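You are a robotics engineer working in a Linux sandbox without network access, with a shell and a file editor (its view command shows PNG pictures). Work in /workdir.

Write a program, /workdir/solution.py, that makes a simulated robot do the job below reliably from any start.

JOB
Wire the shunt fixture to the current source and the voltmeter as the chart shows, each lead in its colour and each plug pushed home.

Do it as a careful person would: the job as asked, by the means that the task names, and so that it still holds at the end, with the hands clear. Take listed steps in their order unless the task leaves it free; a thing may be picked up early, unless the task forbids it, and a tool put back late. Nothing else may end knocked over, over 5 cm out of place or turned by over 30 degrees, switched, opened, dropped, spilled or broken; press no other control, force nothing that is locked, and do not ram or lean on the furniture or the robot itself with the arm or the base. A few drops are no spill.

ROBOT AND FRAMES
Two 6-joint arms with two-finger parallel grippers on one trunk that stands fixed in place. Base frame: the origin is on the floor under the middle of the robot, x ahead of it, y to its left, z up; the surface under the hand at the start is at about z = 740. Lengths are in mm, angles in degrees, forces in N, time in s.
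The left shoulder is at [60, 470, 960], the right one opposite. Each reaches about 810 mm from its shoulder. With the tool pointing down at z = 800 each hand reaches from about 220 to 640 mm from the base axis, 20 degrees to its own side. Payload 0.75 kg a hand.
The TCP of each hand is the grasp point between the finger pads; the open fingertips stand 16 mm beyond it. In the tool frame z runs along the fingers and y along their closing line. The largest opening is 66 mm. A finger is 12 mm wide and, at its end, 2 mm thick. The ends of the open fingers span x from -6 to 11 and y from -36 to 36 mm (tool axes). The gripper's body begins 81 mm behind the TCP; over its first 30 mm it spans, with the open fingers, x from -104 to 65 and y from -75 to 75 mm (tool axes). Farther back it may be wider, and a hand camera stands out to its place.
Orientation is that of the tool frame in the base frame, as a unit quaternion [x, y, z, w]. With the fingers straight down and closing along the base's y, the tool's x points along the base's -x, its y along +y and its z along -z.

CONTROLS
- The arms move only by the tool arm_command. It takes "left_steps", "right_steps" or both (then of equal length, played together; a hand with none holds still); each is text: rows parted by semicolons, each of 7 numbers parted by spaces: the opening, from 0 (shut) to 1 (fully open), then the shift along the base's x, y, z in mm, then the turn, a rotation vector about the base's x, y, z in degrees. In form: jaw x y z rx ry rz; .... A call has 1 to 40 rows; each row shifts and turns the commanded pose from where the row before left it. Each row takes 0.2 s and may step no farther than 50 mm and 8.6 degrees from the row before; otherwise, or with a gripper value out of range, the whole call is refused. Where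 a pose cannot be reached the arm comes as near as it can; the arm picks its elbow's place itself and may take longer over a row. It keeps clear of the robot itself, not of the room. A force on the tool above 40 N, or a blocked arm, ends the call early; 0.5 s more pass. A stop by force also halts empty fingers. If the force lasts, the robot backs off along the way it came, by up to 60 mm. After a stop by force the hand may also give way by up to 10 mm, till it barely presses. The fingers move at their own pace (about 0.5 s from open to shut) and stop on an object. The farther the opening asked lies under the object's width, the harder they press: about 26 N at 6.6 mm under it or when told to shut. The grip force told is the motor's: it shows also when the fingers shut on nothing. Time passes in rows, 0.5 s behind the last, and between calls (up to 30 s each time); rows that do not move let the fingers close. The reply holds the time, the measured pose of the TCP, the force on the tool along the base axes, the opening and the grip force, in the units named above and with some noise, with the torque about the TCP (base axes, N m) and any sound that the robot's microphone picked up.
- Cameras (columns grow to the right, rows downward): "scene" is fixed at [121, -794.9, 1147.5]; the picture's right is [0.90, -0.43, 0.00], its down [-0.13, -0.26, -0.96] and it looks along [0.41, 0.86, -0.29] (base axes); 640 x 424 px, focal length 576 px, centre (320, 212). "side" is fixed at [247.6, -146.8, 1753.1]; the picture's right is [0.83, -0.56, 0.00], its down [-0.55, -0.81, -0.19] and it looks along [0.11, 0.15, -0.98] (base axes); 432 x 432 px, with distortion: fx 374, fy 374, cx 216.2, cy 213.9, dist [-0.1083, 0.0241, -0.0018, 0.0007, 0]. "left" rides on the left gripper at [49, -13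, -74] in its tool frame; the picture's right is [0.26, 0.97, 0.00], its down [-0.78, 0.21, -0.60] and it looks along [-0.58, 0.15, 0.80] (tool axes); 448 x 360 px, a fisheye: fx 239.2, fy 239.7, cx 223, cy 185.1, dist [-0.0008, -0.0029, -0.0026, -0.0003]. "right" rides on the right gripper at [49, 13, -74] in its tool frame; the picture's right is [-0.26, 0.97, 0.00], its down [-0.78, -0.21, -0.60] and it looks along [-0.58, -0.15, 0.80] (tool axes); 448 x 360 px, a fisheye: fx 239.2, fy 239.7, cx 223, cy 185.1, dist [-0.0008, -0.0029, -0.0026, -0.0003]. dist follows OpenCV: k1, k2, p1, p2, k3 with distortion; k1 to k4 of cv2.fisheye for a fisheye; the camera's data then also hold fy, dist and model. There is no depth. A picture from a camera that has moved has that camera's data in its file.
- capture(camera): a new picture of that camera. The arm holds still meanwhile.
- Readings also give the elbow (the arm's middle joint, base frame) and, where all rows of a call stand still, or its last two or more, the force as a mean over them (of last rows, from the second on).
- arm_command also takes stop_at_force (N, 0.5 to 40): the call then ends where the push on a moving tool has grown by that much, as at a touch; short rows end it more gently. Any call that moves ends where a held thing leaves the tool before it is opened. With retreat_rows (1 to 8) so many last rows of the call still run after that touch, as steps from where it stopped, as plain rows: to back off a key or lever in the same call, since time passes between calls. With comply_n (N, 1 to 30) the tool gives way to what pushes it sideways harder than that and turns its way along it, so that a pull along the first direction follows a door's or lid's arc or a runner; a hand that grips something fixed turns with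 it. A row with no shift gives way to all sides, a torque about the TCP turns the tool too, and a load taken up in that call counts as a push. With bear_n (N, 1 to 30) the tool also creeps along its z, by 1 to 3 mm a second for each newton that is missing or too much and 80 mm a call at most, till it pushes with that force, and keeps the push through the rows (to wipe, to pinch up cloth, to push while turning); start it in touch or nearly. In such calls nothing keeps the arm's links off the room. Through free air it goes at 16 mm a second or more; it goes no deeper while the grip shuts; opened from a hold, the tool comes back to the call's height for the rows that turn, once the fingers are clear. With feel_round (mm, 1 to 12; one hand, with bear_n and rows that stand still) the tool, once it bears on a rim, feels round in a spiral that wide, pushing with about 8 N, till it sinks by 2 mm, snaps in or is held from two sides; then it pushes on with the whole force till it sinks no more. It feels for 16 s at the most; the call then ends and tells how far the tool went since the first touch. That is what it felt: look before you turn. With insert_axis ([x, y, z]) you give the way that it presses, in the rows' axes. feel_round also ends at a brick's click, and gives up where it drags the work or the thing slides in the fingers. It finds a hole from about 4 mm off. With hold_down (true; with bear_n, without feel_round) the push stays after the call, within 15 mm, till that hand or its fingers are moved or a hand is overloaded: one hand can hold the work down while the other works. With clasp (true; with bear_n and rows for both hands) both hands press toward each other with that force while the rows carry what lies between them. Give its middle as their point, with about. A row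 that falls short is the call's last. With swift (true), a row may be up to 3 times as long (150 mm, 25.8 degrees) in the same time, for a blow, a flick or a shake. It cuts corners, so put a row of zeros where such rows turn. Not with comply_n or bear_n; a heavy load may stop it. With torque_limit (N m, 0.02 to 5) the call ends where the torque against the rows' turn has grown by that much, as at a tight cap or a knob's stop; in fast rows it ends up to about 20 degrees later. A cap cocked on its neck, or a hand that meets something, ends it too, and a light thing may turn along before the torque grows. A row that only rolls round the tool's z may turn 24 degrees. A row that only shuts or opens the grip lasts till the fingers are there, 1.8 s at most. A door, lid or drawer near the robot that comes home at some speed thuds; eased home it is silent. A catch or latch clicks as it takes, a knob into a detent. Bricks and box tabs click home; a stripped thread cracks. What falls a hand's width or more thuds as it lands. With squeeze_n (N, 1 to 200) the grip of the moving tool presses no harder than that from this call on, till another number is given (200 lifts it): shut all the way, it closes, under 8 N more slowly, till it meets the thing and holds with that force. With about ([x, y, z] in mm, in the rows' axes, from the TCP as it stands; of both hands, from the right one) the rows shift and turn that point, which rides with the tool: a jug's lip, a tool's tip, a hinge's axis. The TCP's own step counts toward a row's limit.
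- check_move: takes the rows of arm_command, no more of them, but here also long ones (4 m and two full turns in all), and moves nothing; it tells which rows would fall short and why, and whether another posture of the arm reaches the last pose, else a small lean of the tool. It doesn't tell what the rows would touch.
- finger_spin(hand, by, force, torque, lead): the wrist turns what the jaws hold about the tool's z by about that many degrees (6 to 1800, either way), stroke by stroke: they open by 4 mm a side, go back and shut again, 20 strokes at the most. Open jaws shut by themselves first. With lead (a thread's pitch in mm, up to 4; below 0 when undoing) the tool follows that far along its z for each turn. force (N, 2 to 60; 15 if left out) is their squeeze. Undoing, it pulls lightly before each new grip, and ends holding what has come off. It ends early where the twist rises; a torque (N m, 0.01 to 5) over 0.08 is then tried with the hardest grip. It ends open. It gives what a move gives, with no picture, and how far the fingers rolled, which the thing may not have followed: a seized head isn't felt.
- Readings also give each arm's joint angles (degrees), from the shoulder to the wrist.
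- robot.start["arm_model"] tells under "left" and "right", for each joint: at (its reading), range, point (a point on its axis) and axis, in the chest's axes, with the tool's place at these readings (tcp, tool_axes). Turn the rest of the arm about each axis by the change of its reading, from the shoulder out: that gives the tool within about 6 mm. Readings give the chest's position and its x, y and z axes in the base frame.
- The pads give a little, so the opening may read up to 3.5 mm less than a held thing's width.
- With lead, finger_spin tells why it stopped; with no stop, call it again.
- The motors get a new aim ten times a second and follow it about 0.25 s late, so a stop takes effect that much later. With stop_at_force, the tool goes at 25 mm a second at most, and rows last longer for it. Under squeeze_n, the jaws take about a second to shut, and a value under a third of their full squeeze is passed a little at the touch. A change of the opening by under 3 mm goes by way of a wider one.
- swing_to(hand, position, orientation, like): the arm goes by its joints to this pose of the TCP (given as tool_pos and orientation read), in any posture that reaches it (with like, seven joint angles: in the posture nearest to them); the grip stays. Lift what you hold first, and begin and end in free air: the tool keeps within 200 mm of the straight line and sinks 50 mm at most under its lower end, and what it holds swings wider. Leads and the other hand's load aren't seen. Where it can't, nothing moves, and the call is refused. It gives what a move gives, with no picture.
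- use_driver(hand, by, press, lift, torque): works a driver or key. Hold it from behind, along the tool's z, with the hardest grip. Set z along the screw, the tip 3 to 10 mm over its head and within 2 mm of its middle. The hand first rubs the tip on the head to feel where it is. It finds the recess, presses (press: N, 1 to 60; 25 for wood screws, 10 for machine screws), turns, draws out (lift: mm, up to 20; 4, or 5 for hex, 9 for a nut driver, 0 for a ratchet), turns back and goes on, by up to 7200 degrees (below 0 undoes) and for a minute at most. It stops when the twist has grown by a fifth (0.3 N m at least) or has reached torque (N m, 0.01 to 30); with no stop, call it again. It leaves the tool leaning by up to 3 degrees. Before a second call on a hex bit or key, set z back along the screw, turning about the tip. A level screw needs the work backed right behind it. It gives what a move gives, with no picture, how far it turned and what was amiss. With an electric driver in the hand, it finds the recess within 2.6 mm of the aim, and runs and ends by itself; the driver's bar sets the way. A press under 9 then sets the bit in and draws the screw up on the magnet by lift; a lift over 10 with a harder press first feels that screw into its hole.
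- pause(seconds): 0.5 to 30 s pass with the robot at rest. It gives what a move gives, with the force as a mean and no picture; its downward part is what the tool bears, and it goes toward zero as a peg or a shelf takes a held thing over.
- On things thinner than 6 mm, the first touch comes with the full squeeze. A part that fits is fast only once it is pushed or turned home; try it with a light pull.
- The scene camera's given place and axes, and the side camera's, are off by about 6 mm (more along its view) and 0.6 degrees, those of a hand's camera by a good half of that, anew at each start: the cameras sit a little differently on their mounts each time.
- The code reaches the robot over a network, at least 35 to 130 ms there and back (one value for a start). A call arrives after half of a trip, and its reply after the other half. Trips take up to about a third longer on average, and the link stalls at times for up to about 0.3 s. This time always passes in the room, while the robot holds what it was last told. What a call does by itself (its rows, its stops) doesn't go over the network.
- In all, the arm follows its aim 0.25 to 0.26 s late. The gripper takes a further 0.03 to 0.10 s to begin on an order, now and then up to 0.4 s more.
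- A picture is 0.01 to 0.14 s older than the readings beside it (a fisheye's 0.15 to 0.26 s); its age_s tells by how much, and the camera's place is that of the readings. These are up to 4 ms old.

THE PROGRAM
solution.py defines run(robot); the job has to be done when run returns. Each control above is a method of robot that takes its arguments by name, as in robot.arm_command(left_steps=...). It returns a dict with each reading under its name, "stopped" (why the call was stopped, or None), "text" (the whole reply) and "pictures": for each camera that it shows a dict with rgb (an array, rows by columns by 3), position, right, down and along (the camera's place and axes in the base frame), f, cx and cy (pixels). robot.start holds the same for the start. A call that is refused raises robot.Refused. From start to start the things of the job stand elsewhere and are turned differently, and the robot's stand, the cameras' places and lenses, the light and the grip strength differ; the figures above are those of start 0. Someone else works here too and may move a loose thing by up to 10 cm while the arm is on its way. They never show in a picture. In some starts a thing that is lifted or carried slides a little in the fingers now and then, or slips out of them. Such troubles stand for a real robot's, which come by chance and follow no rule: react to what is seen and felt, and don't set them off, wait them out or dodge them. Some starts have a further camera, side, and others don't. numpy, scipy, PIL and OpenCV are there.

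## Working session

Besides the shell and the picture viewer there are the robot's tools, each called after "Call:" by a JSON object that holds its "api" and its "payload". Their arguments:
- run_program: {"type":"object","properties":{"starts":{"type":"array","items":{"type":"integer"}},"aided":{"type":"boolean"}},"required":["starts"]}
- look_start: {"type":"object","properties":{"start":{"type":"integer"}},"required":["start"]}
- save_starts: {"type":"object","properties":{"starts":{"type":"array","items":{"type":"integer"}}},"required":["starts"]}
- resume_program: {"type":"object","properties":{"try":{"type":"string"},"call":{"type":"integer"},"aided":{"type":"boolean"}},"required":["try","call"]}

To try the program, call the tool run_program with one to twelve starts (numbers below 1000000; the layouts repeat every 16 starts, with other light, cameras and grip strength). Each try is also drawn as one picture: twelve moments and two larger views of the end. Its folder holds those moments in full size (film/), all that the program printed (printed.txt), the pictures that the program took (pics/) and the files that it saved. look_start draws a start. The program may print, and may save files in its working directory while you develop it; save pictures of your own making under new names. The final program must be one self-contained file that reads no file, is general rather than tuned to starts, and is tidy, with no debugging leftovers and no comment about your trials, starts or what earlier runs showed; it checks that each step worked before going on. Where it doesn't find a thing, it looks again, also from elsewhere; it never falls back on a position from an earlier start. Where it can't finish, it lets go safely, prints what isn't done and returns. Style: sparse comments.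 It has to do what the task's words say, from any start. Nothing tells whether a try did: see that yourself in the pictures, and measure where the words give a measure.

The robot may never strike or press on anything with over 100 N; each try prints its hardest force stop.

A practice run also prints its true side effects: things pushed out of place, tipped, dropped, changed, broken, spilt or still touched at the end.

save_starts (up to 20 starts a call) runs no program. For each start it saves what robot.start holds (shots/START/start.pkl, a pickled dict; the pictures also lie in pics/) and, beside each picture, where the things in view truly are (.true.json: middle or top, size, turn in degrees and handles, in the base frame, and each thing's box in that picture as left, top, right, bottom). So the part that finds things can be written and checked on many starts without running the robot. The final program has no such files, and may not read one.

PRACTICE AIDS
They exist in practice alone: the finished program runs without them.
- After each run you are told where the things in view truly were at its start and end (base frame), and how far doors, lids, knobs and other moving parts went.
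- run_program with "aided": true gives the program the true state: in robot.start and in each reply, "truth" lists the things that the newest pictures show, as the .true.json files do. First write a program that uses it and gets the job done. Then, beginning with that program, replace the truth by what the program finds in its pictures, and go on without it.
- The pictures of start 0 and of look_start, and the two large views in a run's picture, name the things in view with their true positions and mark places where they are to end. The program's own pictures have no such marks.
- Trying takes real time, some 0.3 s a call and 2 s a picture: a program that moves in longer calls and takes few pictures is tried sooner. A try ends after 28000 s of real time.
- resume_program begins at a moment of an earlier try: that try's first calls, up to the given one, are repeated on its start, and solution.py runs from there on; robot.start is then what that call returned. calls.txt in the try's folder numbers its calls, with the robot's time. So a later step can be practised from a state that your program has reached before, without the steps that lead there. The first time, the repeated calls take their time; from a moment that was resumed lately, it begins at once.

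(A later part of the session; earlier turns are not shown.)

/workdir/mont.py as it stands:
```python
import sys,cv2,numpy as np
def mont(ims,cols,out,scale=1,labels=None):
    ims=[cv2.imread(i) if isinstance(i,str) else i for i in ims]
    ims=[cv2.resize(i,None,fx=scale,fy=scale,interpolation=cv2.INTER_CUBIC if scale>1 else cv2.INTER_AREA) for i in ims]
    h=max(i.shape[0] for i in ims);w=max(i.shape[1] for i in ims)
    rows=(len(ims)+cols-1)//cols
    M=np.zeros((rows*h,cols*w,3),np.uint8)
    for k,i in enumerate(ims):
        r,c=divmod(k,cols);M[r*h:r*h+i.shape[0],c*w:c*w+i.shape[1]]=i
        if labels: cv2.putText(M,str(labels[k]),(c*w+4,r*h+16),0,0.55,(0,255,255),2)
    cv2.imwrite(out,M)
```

```bash
cd /workdir; ls; ls src runs; wc -l src/*; cat src/a_base.py
```

```text
__pycache__
base.py
ctl.py
e1.py
e2.py
e3.py
e4.py
e5.py
e6.py
e7.py
fing.py
fing2.py
fit1.py
g.pkl
geo.py
jan.py
kid.py
kin.py
mont.py
obs.pkl
obs2.pkl
off.py
out.txt
pics
plot.py
plugfit.py
runs
sheet.py
shots
sil.pkl
solution.py
src
start0
t1.py
t10.py
t11.py
t12.py
t12.txt
t13.py
t14.py
t15.py
t16.py
t17.py
t18.py
t18.txt
t19.py
t2.py
t20.py
t20.txt
t3.py
t4.py
t5.py
t6.py
t7.py
t8.py
t9.py
tmpl.py
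v
vis0.py
vs.pkl
vs2.pkl
vs3.pkl
vs4.pkl
runs:
002_start0
003_start0
003_start3
004_start0
005_start0
006_start0
007_start0
008_start1
008_start12
008_start2
008_start4
008_start6
008_start9

src:
a_base.py
b_panel.py
c_plug.py
d_arm.py
  156 src/a_base.py
  161 src/b_panel.py
  162 src/c_plug.py
   33 src/d_arm.py
  512 total
"""Wire the shunt fixture to the current source and the voltmeter.

Units are mm, degrees and N. All seeing is done with the two hand cameras.
"""
import copy
import itertools

import cv2
import numpy as np
from scipy.ndimage import map_coordinates
from scipy.optimize import least_squares
from scipy.spatial.transform import Rotation

CHART = {'red': ('PLUS', 'A'), 'blue': ('C', 'COM'), 'yellow': ('B', 'VOLTS'), 'black': ('MINUS', 'D')}
TABLE = 740.
UP = np.array([0., 0., 1.])

# A plug along its axis, from the middle of its body: half length, radius, neck, pin and cable.
BODY, RADIUS = 15.8, 6.05
NECK, NECK_RADII = 26.3, (4.4, 2.85)
TIP, PIN_RADIUS, CABLE_RADIUS = 30.3, 1.7, 1.9


def unit(v):
    return v / np.linalg.norm(v, axis=-1, keepdims=True)


def turn(vector):
    return Rotation.from_rotvec(vector, degrees=True).as_matrix()


def turn_of(matrix):
    return Rotation.from_matrix(matrix).as_rotvec(degrees=True)


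def heading(yaw, pitch=0.):
    y, p = np.radians(yaw), np.radians(pitch)
    return np.stack([np.cos(y) * np.cos(p), np.sin(y) * np.cos(p), np.sin(p) + 0 * y], -1)


def tool_axes(pitch=0., yaw=0., roll=0.):
    """Fingers down, leaning forward by pitch and to the left by roll."""
    return Rotation.from_euler('ZXY', [yaw, roll, -pitch], degrees=True).as_matrix() @ np.diag([-1., 1., -1.])


def lattice(*axes):
    return np.stack(np.meshgrid(*axes, indexing='ij'), -1).reshape(-1, len(axes))


def blur(image, sigma):
    return cv2.GaussianBlur(image, (0, 0), sigma)


def sample(image, pixels):
    return map_coordinates(image, [pixels[..., 1], pixels[..., 0]], order=1, mode='nearest')


def grow(mask, pixels):
    return cv2.dilate(mask.astype(np.uint8), np.ones((2 * pixels + 1,) * 2, np.uint8)) > 0


class Camera:
    """A fisheye picture and the pose (p, R) it was taken from; clear marks the pixels of use."""

    def __init__(self, picture):
        self.rgb = np.asarray(picture['rgb'], np.float32) / 255
        self.clear = np.ones(self.rgb.shape[:2], bool)
        self.p = np.array(picture['position'], float)
        self.R = Rotation.from_matrix(np.array([picture[k] for k in ('right', 'down', 'along')]).T).as_matrix()
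        self.focal = np.array([picture['f'], picture['fy']])
        self.centre = np.array([picture['cx'], picture['cy']])
        self.dist = picture['dist']

    def at(self, p, R):
        other = copy.copy(self)
        other.p, other.R = p, R
        return other

    def nudged(self, x):
        return self.at(self.p + x[:3], turn(x[3:]) @ self.R)

    def project(self, points):
        v = (np.asarray(points, float) - self.p) @ self.R
        r = np.hypot(v[..., 0], v[..., 1]) + 1e-9
        angle = np.arctan2(r, v[..., 2])
        angle = angle * np.polyval([*self.dist[3::-1], 1], angle ** 2)
        return v[..., :2] * (angle / r)[..., None] * self.focal + self.centre

    def unwarp(self, points):
        """The colours at a grid of points in space, and where they are to be seen."""
        uv = self.project(points).astype(np.float32)
        seen = cv2.remap(self.clear.astype(np.float32), uv, None, cv2.INTER_LINEAR) > .99
        return cv2.remap(self.rgb, uv, None, cv2.INTER_LINEAR), seen

    def silhouette(self, solids):
        """Mask of convex solids, each given by points."""
        mask = np.zeros(self.clear.shape, np.uint8)
        for points in solids:
            uv = np.clip(self.project(points).reshape(-1, 2), -2000, 2000)
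            cv2.fillConvexPoly(mask, cv2.convexHull(uv.round().astype(np.int32)), 1)
        return mask > 0

    def without(self, solids, margin=2):
        other = copy.copy(self)
        other.clear = self.clear & ~grow(self.silhouette(solids), margin)
        return other


# Sections of a finger: distance from its end, front x, back x, and y beyond half the gap
# (inner front, inner back, outer).
FINGER = np.array([[0, -1.2, 8.4, 0, 0, 2.4], [25, -10.3, 13.5, 2.5, 2.5, 12.9], [44, -17, 17.3, 4.4, 5.9, 21],
                   [50.5, -18.7, 16.5, 4.8, 7.3, 30], [58, -21, 24, 5.4, 6.1, 31], [69, -23.7, 26, 6.3, 11, 29],
                   [76, -22.3, 18, 6, 12, 30], [110, -47, 18, -27, 6, 33]])
FINGER_END = 16.


def finger_solids(gap, side):
    corners = np.stack([np.c_[FINGER[:, i], side * (gap / 2 + FINGER[:, j]), FINGER_END - FINGER[:, 0]]
                        for i, j in ((1, 3), (2, 4), (2, 5), (1, 5))], 1)
    rings = np.concatenate([corners, (corners + np.roll(corners, 1, 1)) / 2], 1)
    return [np.vstack(pair) for pair in zip(rings, rings[1:])]


def fit_mount(camera, gap):
    """Correct a camera's pose in the tool frame by the outline of the open fingers; also tell the fit's quality."""
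    points, normals = [], []
    for side in (-1, 1):
        front, back, end = np.linspace(3, 58, 14), np.linspace(3, 46, 14), np.linspace(.3, 6.9, 6)
        for edge, outward in (
                (np.c_[-1.2 - .364 * front, side * (gap / 2 + .1 * front), FINGER_END - front], [-1, 0, 0]),
                (np.c_[8.4 + .203 * back, side * (gap / 2 + 2.4 + .419 * back), FINGER_END - back], [1, side, 0]),
                (np.c_[end, np.full(6, side * (gap / 2 + .1)), np.full(6, FINGER_END)], [0, 0, 1])):
            uv = camera.project(edge)
            normal = unit(np.gradient(uv, axis=0))[:, ::-1] * [1, -1]
            points.append(edge)
            normals.append(normal * np.sign(((camera.project(edge + np.multiply(outward, .3)) - uv) * normal).sum()))
    points, normals = np.vstack(points), np.vstack(normals)
    grey = camera.rgb.mean(2)
    shifts = lattice(*[np.arange(-10, 10.1, .7)] * 2, np.arange(-21, 21.1, 1.5)) @ camera.R.T
    uv, soft = camera.project(points - shifts[:, None]), blur(np.sqrt(grey), 1.5)
    contrast = np.clip(sample(soft, uv + 2 * normals) - sample(soft, uv - 2 * normals), -.1, .2)
    x, grey = np.r_[shifts[contrast.mean(1).argmax()], 0, 0, 0], blur(grey, .8)
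    for reach in (5, 3, 2):
        steps = np.arange(-reach, reach + .01, .1)
        uv = camera.nudged(x).project(points)[:, None] + steps[:, None] * normals[:, None]
        slope = sample(grey, uv + .8 * normals[:, None]) - sample(grey, uv - .8 * normals[:, None])
        found, weight = uv[np.arange(len(uv)), slope.argmax(1)], np.clip(slope.max(1) / .08, 0, 1)

        def misfit(x):
            return ((camera.nudged(x).project(points) - found) * normals).sum(1)

        x = least_squares(lambda x: np.r_[misfit(x) * weight, x * [.1, .1, .1, 1, 1, 1]], x,
                          loss='soft_l1', f_scale=.4).x
    return camera.nudged(x), np.mean(weight * (np.abs(misfit(x)) < .6))
```

```bash
cd /workdir; cat src/b_panel.py src/c_plug.py src/d_arm.py
```

```text
SOCKET_HEIGHT, BOX_HEIGHT, BOX_DEPTH = 36.1, 95., 110.
LETTER_WIDTH = {'I': .278, ' ': .278, 'M': .833, 'O': .778, **dict.fromkeys('FLT', .611),
                **dict.fromkeys('EPSVX', .667)}
SIDE_BEARING = {'I': (.06, .06), **dict.fromkeys('HMNU', (.06, .06)), **dict.fromkeys('COS', (.03, .03)),
                **dict.fromkeys('ATVX', (.01, .01))}


def local_contrast(rgb, mask, fine, coarse):
    weight = mask.astype(np.float32)[..., None]
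    fine, coarse = (blur(rgb * weight, s) / (blur(weight, s)[..., None] + 1e-4) for s in (fine, coarse))
    return (fine - coarse) / (coarse + .04) * weight


class Box:
    """An instrument: the design of its front and where it stands.

    The box's own frame lies on the table under the middle of the front, x into the box and y to the left.
    """

    def __init__(self, title, width, paint, ink, rings, meter):
        self.title, self.width, self.meter = title, width, meter
        self.sockets = {name: 38. * ((len(rings) - 1) / 2 - i) for i, name in enumerate(rings)}
        self.origin, self.yaw = None, 0.
        self.design = self.draw(paint, ink, rings)

    def draw(self, paint, ink, rings):
        image = np.full((int(BOX_HEIGHT * 10), int(self.width * 10), 3), paint, np.float32)

        def pixel(y, z):
            return int(round((self.width / 2 - y) * 10)), int(round((BOX_HEIGHT - z) * 10))

        def write(text, y, z, size, room):
            advance = np.array([LETTER_WIDTH.get(letter, .722) - .074 * text.startswith('LT', i)
                                for i, letter in enumerate(text)])
            size = min(size, room / advance.sum())
            for letter, left in zip(text, y + size * (advance.sum() / 2 - np.cumsum(advance) + advance)):
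                if letter == ' ':
                    continue
                glyph = np.zeros((300, 300), np.uint8)
                u, v, w, h = cv2.boundingRect(cv2.putText(glyph, letter, (30, 240), cv2.FONT_HERSHEY_SIMPLEX, 8, 1, 42))
                before, after = SIDE_BEARING.get(letter, (.06, .04))
                u0, v0 = pixel(left - before * size, z + .367 * size)
                u1, v1 = pixel(left - (LETTER_WIDTH.get(letter, .722) - after) * size, z - .367 * size)
                image[v0:v1, u0:u1][cv2.resize(glyph[v:v + h, u:u + w], (u1 - u0, v1 - v0)) > 0] = ink

        write(self.title, 0, 86.4, 11.4, 110.4)
        for y, z in itertools.product((5.75 - self.width / 2, self.width / 2 - 5.75), (8.9, 89.2)):
            cv2.circle(image, pixel(y, z), 20, (135, 142, 158), -1)
        for name, y in self.sockets.items():
            write(name, y + .15, 51.45, 10.77, 31.3)
            rim = ink if self.meter else rings[name]
            for radius, colour in ((87, rim), (82, rings[name]), (32, (115, 118, 128)), (21, (30, 30, 32))):
                cv2.circle(image, pixel(y, SOCKET_HEIGHT), radius, colour, -1)
        if self.meter:
            for left, right, bottom, top, colour in ((53.9, -21.7, 60, 78.5, (105, 115, 125)),
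                                                     (53.3, -21.1, 60.6, 77.9, (30, 32, 36)),
                                                     (-29.8, -40.7, 63.7, 74.6, (115, 128, 150)),
                                                     (-44.6, -55.5, 63.7, 74.6, (160, 112, 48))):
                cv2.rectangle(image, pixel(left, top), pixel(right, bottom), colour, -1)
        return image / 255

    @property
    def axes(self):
        return turn([0, 0, self.yaw])

    def socket(self, name):
        return self.origin + self.axes @ [0, self.sockets[name], SOCKET_HEIGHT]

    def solid(self):
        corners = lattice([0, BOX_DEPTH], np.linspace(-.5, .5, 7) * self.width, [0, BOX_HEIGHT])
        return self.origin + corners @ self.axes.T

    def front(self, step, side=0, over=0):
        """A grid of points over the front, wider by side and taller by over, in the box's frame."""
        y = self.width / 2 + side - step * (np.arange(round((self.width + 2 * side) / step)) + .5)
        z = BOX_HEIGHT + over - step * (np.arange(round((BOX_HEIGHT + 2 * over) / step)) + .5)
        return np.stack(np.broadcast_arrays(0., y, z[:, None]), -1)

    def template(self, step):
        points = self.front(step)
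        y, z = points[..., 1], points[..., 2]
        matt = (np.abs(y) < self.width / 2 - 2.8) & (z > 6) & (z < BOX_HEIGHT - 2.8)
        if self.meter:
            matt &= ~((np.abs(y - 16) < 35) & (np.abs(z - 69.2) < 6.3))
        return points, cv2.resize(self.design, y.shape[::-1], interpolation=cv2.INTER_AREA), matt

    def relative(self, camera):
        return camera.at(self.axes.T @ (camera.p - self.origin), self.axes.T @ camera.R)

    def place(self, camera, relative):
        """Stand the box where a camera that has this pose in the box's frame sees it."""
        self.yaw = turn_of(camera.R @ relative.R.T)[2]
        middle = camera.p + camera.R @ relative.R.T @ (UP * SOCKET_HEIGHT - relative.p)
        self.origin = np.r_[middle[:2], TABLE]

    def search(self, camera, yaws, rolls):
        """Look for the front anywhere ahead; give the camera's rough pose in the box's frame."""
        step, side, over = 2., 120, 36
        _, design, matt = self.template(step)
        design = local_contrast(design, matt, .8, 3.5).mean(2)
        points, matt = self.front(step, side, over), matt.astype(np.float32)
        best, found = 0, None

        def correlate(image, kernel):
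            return cv2.matchTemplate(image, kernel, cv2.TM_CCORR)

        for distance, yaw, roll in itertools.product(np.geomspace(80, 340, 31), yaws, rolls):
            trial = camera.at(np.array([-distance, 0, camera.p[2] - TABLE]), turn([0, 0, -yaw]) @ turn([roll, 0, 0]) @ camera.R)
            rgb, seen = trial.unwarp(points)
            image = local_contrast(rgb, seen, .6, 3.5).mean(2)
            covered = np.maximum(correlate(seen.astype(np.float32), design ** 2), 0) + .2 * (design ** 2).sum()
            score = correlate(image, design) / np.sqrt((np.maximum(correlate(image ** 2, matt), 0) + .1) * covered)
            if score.max() > best:
                row, column = np.unravel_index(score.argmax(), score.shape)
                best, found = score.max(), trial.nudged(np.array([0, column * step - side, row * step - over, 0, 0, 0]))
        return found

    def align(self, camera, shift, tilt, blurs=(2.5, 1.4, .7), start=np.zeros(6)):
        """Refine a camera's pose in the box's frame, known to about shift and tilt; also tell the match."""
        prior = np.diag(np.repeat([shift, tilt], 3) ** -2.)
        x, match = start, 0.
        for fine in blurs:
            step = max(fine * .6, .5)
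            points, design, matt = self.template(step)
            scales = fine / step, (2 + 2 * fine) / step
            design = blur(design, .0022 * np.linalg.norm(camera.p - UP * 50) / step)
            for _ in range(5):
                now = camera.nudged(x)
                rgb, seen = now.unwarp(points)
                seen &= matt
                inner = ~grow(~seen, 1)
                if inner.sum() * step ** 2 < 300:
                    return camera, 0.
                image, model = (local_contrast(a, seen, *scales) for a in (rgb, design))
                gain = (image * model)[inner].sum() / (model ** 2)[inner].sum()
                if gain < .1:
                    return camera, 0.
                down, across = (g[inner] for g in np.gradient((image / gain + model) / 2, step, axis=(0, 1)))
                ray = (points[inner] - now.p)[:, None]
                slope = np.stack([(across * ray[..., 1] + down * ray[..., 2]) / ray[..., 0], -across, -down], -1)
                jacobian = np.concatenate([slope, np.radians(np.cross(ray, slope))], -1).reshape(-1, 6)
                error = (image / gain - model)[inner]
                noise = .7 * model[inner].std()
                trust = 1 / (1 + blur(((image / gain - model) ** 2).mean(2), 1)[inner] / noise ** 2)
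                weighted = jacobian.T * np.repeat(trust, 3) * step ** 2 / (noise ** 2 * 12 * fine)
                change = np.linalg.solve(weighted @ jacobian + prior, weighted @ error.ravel() - prior @ x)
                x = np.r_[x[:3] + change[:3], turn_of(turn(change[3:]) @ turn(x[3:]))]
                a, b = (v[inner] * trust[:, None] ** .5 for v in (image, model))
                match = (a * b).sum() / np.sqrt((a * a).sum() * (b * b).sum())
                if np.abs(change).max() < .05 * fine:
                    break
        return camera.nudged(x), match


def instruments():
    red, black, light = (160, 55, 58), (54, 56, 58), (178, 190, 202)
    return [Box('CURRENT SOURCE', 135, (62, 70, 86), light, {'EARTH': (55, 130, 85), 'MINUS': black, 'PLUS': red}, True),
            Box('SHUNT FIXTURE', 155, (184, 191, 192), (35, 36, 40), dict.fromkeys('ABCD', (156, 168, 188)), False),
            Box('BENCH VOLTMETER', 135, (50, 95, 104), light, {'VOLTS': red, 'COM': black, 'AMPS': red}, True)]


TINT = {'red': (1, -.5, -.5), 'blue': (-.5, -.5, 1), 'yellow': (.5, .5, -1), 'black': (-.6, -.6, -.6)}


def plug_solids(centre, axis, tail=0.):
    """Body and neck of a plug, with its pin and so much cable."""
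    across = unit(np.cross(axis, [.01, .02, 1]))
    ring = heading(np.arange(0, 360, 30.)) @ np.array([across, np.cross(axis, across), axis])
    parts = ((-BODY, BODY, RADIUS), (-NECK, -BODY, NECK_RADII[0]), (-NECK - tail, TIP, CABLE_RADIUS))
    return [np.vstack([centre + s * axis + radius * ring for s in (a, b)]) for a, b, radius in parts]


def plug_pose(x):
    return x[..., :3], heading(x[..., 3], x[..., 4])


class PlugFinder:
    """Fits the outline of a plug, x = (middle of the body, yaw, pitch), to a picture."""

    def __init__(self, camera, colour):
        self.camera = camera
        self.tint = blur((np.sqrt(camera.rgb) if colour == 'black' else camera.rgb) @ np.float32(TINT[colour]), .7)
        self.grey = blur(camera.rgb.mean(2), .7)
        self.clear = camera.clear.astype(np.float32)

    def outline(self, x):
        """Visible outline points as rows: along, radius, angle from the camera, outward along, outward across, on pin."""
        centre, axis = plug_pose(x)
        eye = self.camera.p - centre
        along = eye @ axis
        distance = np.linalg.norm(eye - along * axis)
        sides = ([(s, RADIUS, 0) for s in np.linspace(1 - BODY, BODY - 1, 11)]
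                 + [(s, np.interp(-s, (BODY, NECK), NECK_RADII), 0) for s in np.linspace(1 - NECK, -BODY - 2, 5)]
                 + [(-NECK - s, CABLE_RADIUS, 0) for s in (2, 3.5, 5)]
                 + [(TIP - s, PIN_RADIUS, 1) for s in np.linspace(2.5, 11, 5)])
        rows = [(s, r, k * np.arccos(min(r / distance, 1)), 0, 1, pin) for s, r, pin in sides for k in (-1, 1)]
        for s, r, pin, angles in ((BODY, RADIUS, 0, np.linspace(-1.2, 1.2, 9)), (TIP - .5, .9, 1, (-.7, 0, .7)),
                                  (-BODY, RADIUS, 0, (-1.35, -1.2, -1.05, -.9, .9, 1.05, 1.2, 1.35)),
                                  (-NECK, NECK_RADII[1], 0, (-1.15, 1.15))):
            rows += [(s, r, a + np.pi * ((along - s) * s > 0), np.sign(s) * np.cos(a), abs(np.sin(a)) / 2, pin)
                     for a in angles]
        rows = np.array(rows)
        points = self.surface(x, rows)[0]
        sight = points[:, None] - centre + unit(self.camera.p - points)[:, None] * np.arange(.5, 40, .5)[:, None]
        s = sight @ axis
        radius = np.interp(s, [-45, -44, -NECK - .1, -NECK, -BODY - .1, -BODY, BODY, BODY + .1, TIP - 2, TIP - 1],
                           [-1, CABLE_RADIUS, CABLE_RADIUS, *NECK_RADII[::-1], RADIUS, RADIUS, PIN_RADIUS, PIN_RADIUS, -1])
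        return rows[(np.linalg.norm(sight - s[..., None] * axis, axis=-1) > radius - .1).all(1)]

    def surface(self, x, rows):
        """Points, tangents and outward directions of the outline rows."""
        centre, axis = plug_pose(x)
        eye = self.camera.p - centre
        facing = unit(eye - (eye * axis).sum(-1, keepdims=True) * axis)
        centre, axis, facing, across = (v[..., None, :] for v in (centre, axis, facing, np.cross(axis, facing)))
        s, r, angle, out_along, out_across = (rows[:, i, None] for i in range(5))
        cos, sin = np.cos(angle), np.sin(angle)
        return (centre + s * axis + r * (cos * facing + sin * across),
                np.where(out_along == 0, axis, cos * across - sin * facing), out_along * axis + out_across * sin * across)

    def pixels(self, x, rows):
        points, tangents, outward = self.surface(x, rows)
        uv = self.camera.project(points)
        normal = unit(self.camera.project(points + .1 * tangents) - uv)[..., ::-1] * [1, -1]
        return uv, normal * np.sign(((self.camera.project(points + .1 * outward) - uv) * normal).sum(-1, keepdims=True))

    def edge(self, uv, normal, on_pin, half):
        inner, outer = uv - half * normal, uv + half * normal
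        step = np.where(on_pin > 0, np.abs(sample(self.grey, inner) - sample(self.grey, outer)),
                        sample(self.tint, inner) - sample(self.tint, outer))
        return step * (sample(self.clear, uv) > .99)

    def search(self, x, changes):
        rows = self.outline(x)
        normal = self.pixels(x, rows)[1]
        uv = self.camera.project(self.surface(x + changes, rows)[0])
        return x + changes[np.tanh(self.edge(uv, normal, rows[:, 5], 1.5) / .15).mean(1).argmax()]

    def refine(self, x, expected, spread):
        """The fitted pose, and the share of its visible outline that lies on an edge."""
        prior = np.diag(np.array(spread, float) ** -2)
        for reach in (3, 2, 1.5):
            rows = self.outline(x)
            uv, normal = self.pixels(x, rows)
            steps, every = np.arange(-reach, reach + .01, .1), np.arange(len(rows))
            edge = self.edge(uv[:, None] + steps[:, None] * normal[:, None], normal[:, None], rows[:, 5:], .8)
            near = (edge * np.exp(-.5 * (steps / reach) ** 2)).argmax(1)
            peak = np.where(np.abs(np.arange(len(steps)) - near[:, None]) <= 4, edge, -1).argmax(1)
            strength = np.clip(edge[every, peak] / .06, 0, 1) * (peak > 0) * (peak < len(steps) - 1)
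            found = uv + steps[peak][:, None] * normal
            for _ in range(3):
                trials = x + np.vstack([np.zeros(5), .01 * np.eye(5)])
                misfit = ((self.camera.project(self.surface(trials, rows)[0]) - found) * normal).sum(-1)
                slope, misfit = (misfit[1:] - misfit[0]) / .01, misfit[0]
                weighted = slope * (strength * (1 - .4 * rows[:, 5])) ** 2 / (.36 + misfit ** 2)
                x = x - np.linalg.solve(weighted @ slope.T + prior, weighted @ misfit + prior @ (x - expected))
        visible = sample(self.clear, uv) > .99
        self.dbg = (found, strength, misfit)  #D
        return x, np.sum(strength * (np.abs(misfit) < 1)) / max(visible.sum(), .6 * len(rows))


class TableMap:
    """What a picture shows on the table, seen from above with 1 mm to a cell."""

    def __init__(self, camera, middle, half):
        self.camera = camera
        self.corner = np.r_[np.subtract(middle[:2], half), TABLE + RADIUS]
        shape = 2 * half[0] + 1, 2 * half[1] + 1
        self.points = self.corner + lattice(range(shape[0]), range(shape[1]), [0]).reshape(*shape, 3)
        rgb, self.seen = camera.unwarp(self.points)
        self.seen &= np.linalg.norm(self.points - camera.p, axis=-1) < 400
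        grey = rgb.mean(2)
        plain = self.seen & (np.ptp(rgb, axis=2) < .25 * grey)
        plain &= grey > .6 * (np.percentile(grey[plain], 70) if plain.any() else 0)
        weight = cv2.resize(plain.astype(np.float32), None, fx=.25, fy=.25, interpolation=cv2.INTER_AREA)[..., None]
        small = cv2.resize(rgb * plain[..., None], None, fx=.25, fy=.25, interpolation=cv2.INTER_AREA)
        table = ((blur(small, 5) + .001 * small.sum((0, 1)) / (weight.sum() + 1e-6))
                 / (blur(weight, 5)[..., None] + .001))
        ratio = rgb / (cv2.resize(table, shape[::-1]) + .01)
        top = ratio.max(2) + .05
        red, green, blue = (ratio / top[..., None]).transpose(2, 0, 1)
        tints = {'red': red - np.maximum(green, blue), 'blue': np.minimum(blue - red, 2 * (blue - green)),
                 'yellow': np.minimum(green - blue, 1.5 * (green - .62 * red)), 'black': .75 - top}
        self.paint = {colour: np.clip((tint - .1) / .17, 0, 1) * self.seen for colour, tint in tints.items()}
        self.paint['black'] *= 1 - np.maximum(self.paint['red'], self.paint['blue']) * np.clip(top / .15 - 2, 0, 1)
        self.taken = np.max(list(self.paint.values()), axis=0)

    def plugs(self, colour):
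        """Plugs of a colour that lie on the table, as (x, quality), the surest first."""
        cells = lattice(*[np.arange(-42., 43, 2)] * 2).reshape(43, 43, 2)
        paint = cv2.resize(self.paint[colour].astype(np.float32), None, fx=.5, fy=.5, interpolation=cv2.INTER_AREA)
        yaws, scores = np.arange(-180, 180, 7.5), []
        for yaw in yaws:
            s, r = cells @ heading(yaw)[:2], np.abs(cells @ heading(yaw + 90)[:2])
            parts = (((np.abs(s) < 14) & (r < 4.6), .8), ((s > -34) & (s < -16) & (r < 2), .2),
                     ((np.abs(s) < 16) & (r > 9) & (r < 13), -.5), ((s > 21) & (s < 30) & (r < 6), -.25),
                     ((s > -38) & (s < -24) & (r > 5) & (r < 9), -.25))
            scores.append(cv2.filter2D(paint, -1, sum(w * part / part.sum() for part, w in parts).astype(np.float32)))
        best, score = np.argmax(scores, axis=0), np.max(scores, axis=0)
        finder, found = PlugFinder(self.camera, colour), []
        for _ in range(6):
            cell = np.unravel_index(score.argmax(), score.shape)
            if score[cell] < .45:
                break
            x = np.r_[self.corner + [2 * cell[0] + .5, 2 * cell[1] + .5, 0], yaws[best[cell]], 0]
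            offset = self.points[::2, ::2][:len(score), :score.shape[1]] - x[:3]
            score[(np.abs(offset @ heading(x[3])) < 22) & (np.abs(offset @ heading(x[3] + 90)) < 6)] = 0
            changes = lattice(np.arange(-4, 4.1), np.arange(-3, 3.1), [0], np.arange(-9, 9.1, 3), [0])
            x, quality = finder.refine(finder.search(x, changes), x, (8, 8, 1.5, 15, 3))
            if quality > .45:
                found.append((x, quality))
        return distinct(found)


def distinct(plugs):
    kept = []
    for x, quality in sorted(plugs, key=lambda plug: -plug[1]):
        offsets = [(x[:3] - other[:3]) @ turn([0, 0, other[3]]) for other, _ in kept]
        if not any(abs(along) < 25 and abs(across) < 8 for along, across, _ in offsets):
            kept.append((x, quality))
    return kept


class Chain:
    """Kinematics of an arm's six moving joints."""
    USED = [0, 1, 3, 4, 5, 6]

    def __init__(self, start, side):
        model = start['arm_model'][side]
        chest, axes = np.array(start['chest position']), np.array(start['chest axes'])
        self.zero, self.range = (np.array(model[k], float)[self.USED] for k in ('at', 'range'))
        self.points = chest + np.array(model['point'])[self.USED] @ axes
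        self.axes = unit(np.array(model['axis'])[self.USED] @ axes)
        self.tcp = chest + np.array(model['tcp']) @ axes
        self.tool = Rotation.from_matrix((np.array(model['tool_axes']) @ axes).T).as_matrix()

    def forward(self, q):
        """Position, axes and Jacobian (per degree) of the tool."""
        R, t, points, axes = np.eye(3), np.zeros(3), [], []
        for point, axis, step in zip(self.points, self.axes, turn(self.axes * (q - self.zero)[:, None])):
            points.append(R @ point + t)
            axes.append(R @ axis)
            R, t = R @ step, t + R @ (point - step @ point)
        p, axes = R @ self.tcp + t, np.array(axes)
        return p, R @ self.tool, np.hstack([np.radians(np.cross(axes, p - points)), axes]).T

    def inverse(self, p, R, q):
        for _ in range(40):
            at, axes, jacobian = self.forward(q)
            step = np.linalg.solve(jacobian, np.r_[p - at, turn_of(R @ axes.T)])
            q = q + step * min(1, 15 / (np.abs(step).max() + 1e-9))
            if np.abs(step).max() < 1e-3:
                break
        return q
```

```bash
cd /workdir; cat off.py t19.py t20.py ctl.py
```

```text
import pickle,time,sys,glob,os
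exec(''.join(open(f).read() for f in sorted(glob.glob('/workdir/src/[a-d]*.py'))))
from mont import mont
np.set_printoptions(precision=2, suppress=True, linewidth=200)
def oldviews(run):
    L=pickle.load(open(f'runs/{run}/log.pkl','rb'));st=L[0][1];M={};out=[];B={}
    for s in ('left','right'):
        n=Camera(st['pictures'][s]);R=Rotation.from_quat(st[s+'_orientation']).as_matrix();n=n.at(R.T@(n.p-st[s+'_tool_pos']),R.T@n.R)
        for e in L:
            if e[:3]==('cap',s,'f66'): n.rgb=Camera(e[3]['pictures'][s]).rgb
        M[s]=(n,*fit_mount(n,st[s+'_finger_gap']),Chain(st,s))
    last=st
    for e in L:
        if e[0]=='cmd': last=e[4]
        if e[0]=='cap' and e[1] in M:
            s=e[1];c=Camera(e[3]['pictures'][s]);n,m,_,k=M[s];Rt=c.R@n.R.T;pt=c.p-Rt@n.p;gap=last[s+'_finger_gap']
            c=c.at(m.p,m.R).without(finger_solids(gap,1)+finger_solids(gap,-1));v,u=np.indices(c.clear.shape);c.clear&=np.hypot(u-c.centre[0],v-c.centre[1])<243
            c=c.at(pt+Rt@m.p,Rt@m.R);c.side=s;c.tag=e[2];c.truth=e[3].get('truth');c.mount=m;c.chain=k;c.gap=gap;c.q=k.inverse(pt,Rt,np.array(last[s+'_joint angles'])[k.USED]);out.append(c)
            for t in c.truth or []:
                i={'current source':0,'shunt fixture':1,'bench voltmeter':2}.get(t['name'])
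                if i is not None: B.setdefault(i,(np.r_[t['centre'][:2],740]-55*heading(t['yaw']+90),t['yaw']+90))
    return out,B,st,M
from off import *
boxes=instruments();OBS={}
tp0=Box.template
SC=[np.ones(3)]
def tp(self,step):
    p,d,m=tp0(self,step);return (p-[0,0,36.1])*SC[0]+[0,0,36.1],d,m
Box.template=tp
for run in [f'008_start{k}' for k in (1,2,4,6,9,12)]+['003_start0','003_start3']:
    vs,B,st,M=oldviews(run)
    for c in vs:
        if c.tag and c.tag[0]=='f' and c.tag[1].isdigit(): continue
        for i in B:
            b=boxes[i];b.origin,b.yaw=B[i];tr=b.relative(c)
            if abs(tr.p[1])>70 or np.linalg.norm(tr.p)>370 or tr.unwarp(b.front(2.))[1].mean()<.45: continue
            SC[0]=np.ones(3);r=b.search(c,(b.yaw,),(0,));r,m=b.align(r,15,6);r,m=b.align(r,30,10,(.7,))
            if m<.85: continue
            D=[]
            for sc in ([1,1,1.005],):
                SC[0]=np.array(sc);r2,_=b.align(r,30,10,(.7,.7));D.append(np.r_[r2.p-r.p,turn_of(r2.R@r.R.T)]*2)
            D.append(np.r_[(r.p-[0,0,36.1])*.01,0,0,0])
            R=b.axes@r.R@c.mount.R.T;p=b.origin+b.axes@r.p-R@c.mount.p;tp_,tR,J=c.chain.forward(c.q)
            D=np.array(D).T;D[:3]-=np.radians(np.cross(D[3:].T,R@c.mount.p)).T
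            OBS.setdefault((run,c.side),[]).append((i,B[i],tp_,tR,p,R,J,D,r.p))
pickle.dump(OBS,open('obs2.pkl','wb'))
from off import *
O=pickle.load(open('obs2.pkl','rb'))
def boxJ(n,b,p):
    M=np.zeros((6,3));M[0,0]=M[1,1]=1;M[5,2]=1;M[:3,2]=np.cross([0,0,1.],p-b[0])*np.pi/180
    return np.hstack([M*(n==k) for k in range(3)])
W=np.array([1,1,1,2,2,2.]);keys=list(O);print(sum(map(len,O.values())),O[keys[0]][0][7].T,O[keys[0]][3][7].T)
def feats(tR,J,nm,D):
    g=-J[2]*180/np.pi/400
    return np.c_[np.array([-D[:,0]*(nm==k) for k in range(3)]).T,-D[:,1],np.eye(6)[:,2],J[:,1]*g[1],J[:,2]*g[2],J[:,4]*g[4],np.r_[tR[:,2],0,0,0],np.r_[tR[:,0],0,0,0],np.r_[0,0,0,tR[:,1]]]
for use in ([],[0,1,2],[0,1,2,3],[0,1,2,3,4],[0,1,2,3,5,6,7],[0,1,2,3,8,9,10],list(range(11))):
    rows=[];ys=[];n=len(keys)
    for i,key in enumerate(keys):
        for nm,b,tp,tR,p,R,J,D,rp in O[key]:
            A=np.zeros((6,15*n+len(use)));A[:,15*i:15*i+6]=J;A[:,15*i+6:15*i+15]=boxJ(nm,b,p);A[:,15*n:]=feats(tR,J,nm,D)[:,use]
            rows.append(A*W[:,None]);ys.append(np.r_[p-tp,turn_of(R@tR.T)]*W)
    A=np.vstack(rows);y=np.concatenate(ys);P=np.diag(np.r_[np.tile(np.r_[[.2]*6,[2]*9],n),[.01]*len(use)])
    x=np.linalg.lstsq(np.vstack([A,P]),np.r_[y,np.zeros(len(P))],rcond=None)[0];r=(y-A@x).reshape(-1,6)/W
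    d=x[:15*n].reshape(n,15)
    print(use,r.std(0),x[15*n:],'\n    off',d[:,:6].mean(0),d[:,:6].std(0))
import numpy as np, pickle
from scipy.spatial.transform import Rotation as Rot
from kin import Kin
from vis0 import *
R0 = np.diag([-1., 1., -1.])
def tool(pitch=0., yaw=0., roll=0.):
    return Rot.from_euler('ZXY', [yaw, roll, -pitch], degrees=True).as_matrix() @ R0
def rv(R): return Rot.from_matrix(R).as_rotvec(degrees=True)
def mat(w): return Rot.from_rotvec(w, degrees=True).as_matrix()
LOG = []
OUT = open('out.txt', 'w')
def say(*a): print(*a, file=OUT, flush=True)
STICK = np.array([.14, .92, .3, .12, .12, .1])
class Arm:
    def __init__(s, robot, side):
        s.r, s.side = robot, side
        s.kin = Kin(robot.start, side); s.dp, s.dR = np.zeros(3), np.eye(3)
        s.play = np.zeros(6); s.jaw = 1.
        s.read(robot.start)
        s.nom = toolcam(robot.start, side); s.mount = fit_mount(s.nom, s.gap)[0]
    def read(s, o):
        s.o = o
        s.rp = np.array(o[s.side + '_tool_pos'], float)
        s.rR = Rot.from_quat(o[s.side + '_orientation']).as_matrix()
        s.q = s.kin.ik(s.rp, s.rR, np.array(o[s.side + '_joint angles'])[s.kin.use])
        s.f = np.array(o.get(s.side + '_mean force', o[s.side + '_wrist_force']), float)
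        s.gap = o[s.side + '_finger_gap']
    @property
    def p(s): return s.rp + s.dp
    @property
    def R(s): return s.dR @ s.rR
    def shift(s, d, w=(0, 0, 0), step=30., still=2, **kw):
        d, w = np.array(d, float), np.array(w, float)
        n = int(max(1, np.ceil(np.linalg.norm(d) / step), np.ceil(np.linalg.norm(w) / 7)))
        rows = [[s.jaw, *(d / n), *(w / n)]] * n + [[s.jaw, 0, 0, 0, 0, 0, 0]] * still
        txt = '; '.join(' '.join('%.3f' % v for v in r) for r in rows)
        q = s.q; a, A, _ = s.kin.fk(q + s.play); qc = s.kin.ik(a + d, mat(w) @ A, q)
        o = s.r.arm_command(**{s.side + '_steps': txt}, **kw); s.read(o)
        s.play = np.clip(qc - s.q, -STICK, STICK)
        LOG.append(('cmd', s.side, txt, kw, {k: v for k, v in o.items() if k != 'pictures'}))
        return o
    def step_to(s, p, R, **kw):
        p, R = np.array(p, float) - s.dp, s.dR.T @ R
        q0 = s.q; q = s.kin.ik(p, R, q0); dq = q - q0
        e = np.r_[p - s.rp, rv(R @ s.rR.T)]
        way = np.linalg.solve(s.kin.fk(q)[2], e)
        k = np.clip(np.abs(way) / .12, 0, 1)
        play = s.play + k * (np.sign(way) * STICK - s.play)
        a, A, _ = s.kin.fk(q0 + s.play); b, B, _ = s.kin.fk(q + play)
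        o = s.shift(b - a, rv(B @ A.T), **kw)
        moved = np.abs(s.q - q0) > .2
        s.play = np.where(moved, np.sign(way) * STICK, s.play)
        return o
    def go(s, p, R=None, jaw=None, tol=1., tries=4, **kw):
        R = s.R if R is None else R
        if jaw is not None: s.jaw = jaw
        E = []
        for i in range(tries):
            s.step_to(p, R if i == 0 or np.linalg.norm(rv(s.R @ R.T)) > 1 else s.R, **kw); E.append(s.p - p)
            if np.linalg.norm(s.p - p) < tol and np.linalg.norm(rv(s.R @ R.T)) < 1.5: break
        say('go', s.side, np.array(p), *E, rv(s.R @ R.T), 'F', s.f, s.gap, s.o['stopped'])
    def grip(s, jaw, **kw):
        s.jaw = jaw; return s.shift([0, 0, 0], still=3, **kw)
    def look(s, tag=''):
        o = s.r.capture(camera=s.side); LOG.append(('cap', s.side, tag, o))
        c = Cam(o['pictures'][s.side]); Rt = c.R @ s.nom.R.T; pt = c.p - Rt @ s.nom.p
        c.rp, c.rR = pt, Rt
        c.p = pt + s.dp + s.dR @ Rt @ s.mount.p; c.R = s.dR @ Rt @ s.mount.R
        c.ok = finger_mask(Cam_like(s.mount, c.rgb), s.gap); c.truth = o.get('truth')
        return c
    def correct(s, c, cm):
        R = cm.R @ s.mount.R.T; s.dp = cm.p - R @ s.mount.p - c.rp; s.dR = R @ c.rR.T
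def Cam_like(m, rgb):
    c = copy.copy(m); c.rgb = rgb; return c
def dump(): pickle.dump(LOG, open('log.pkl', 'wb'))
```

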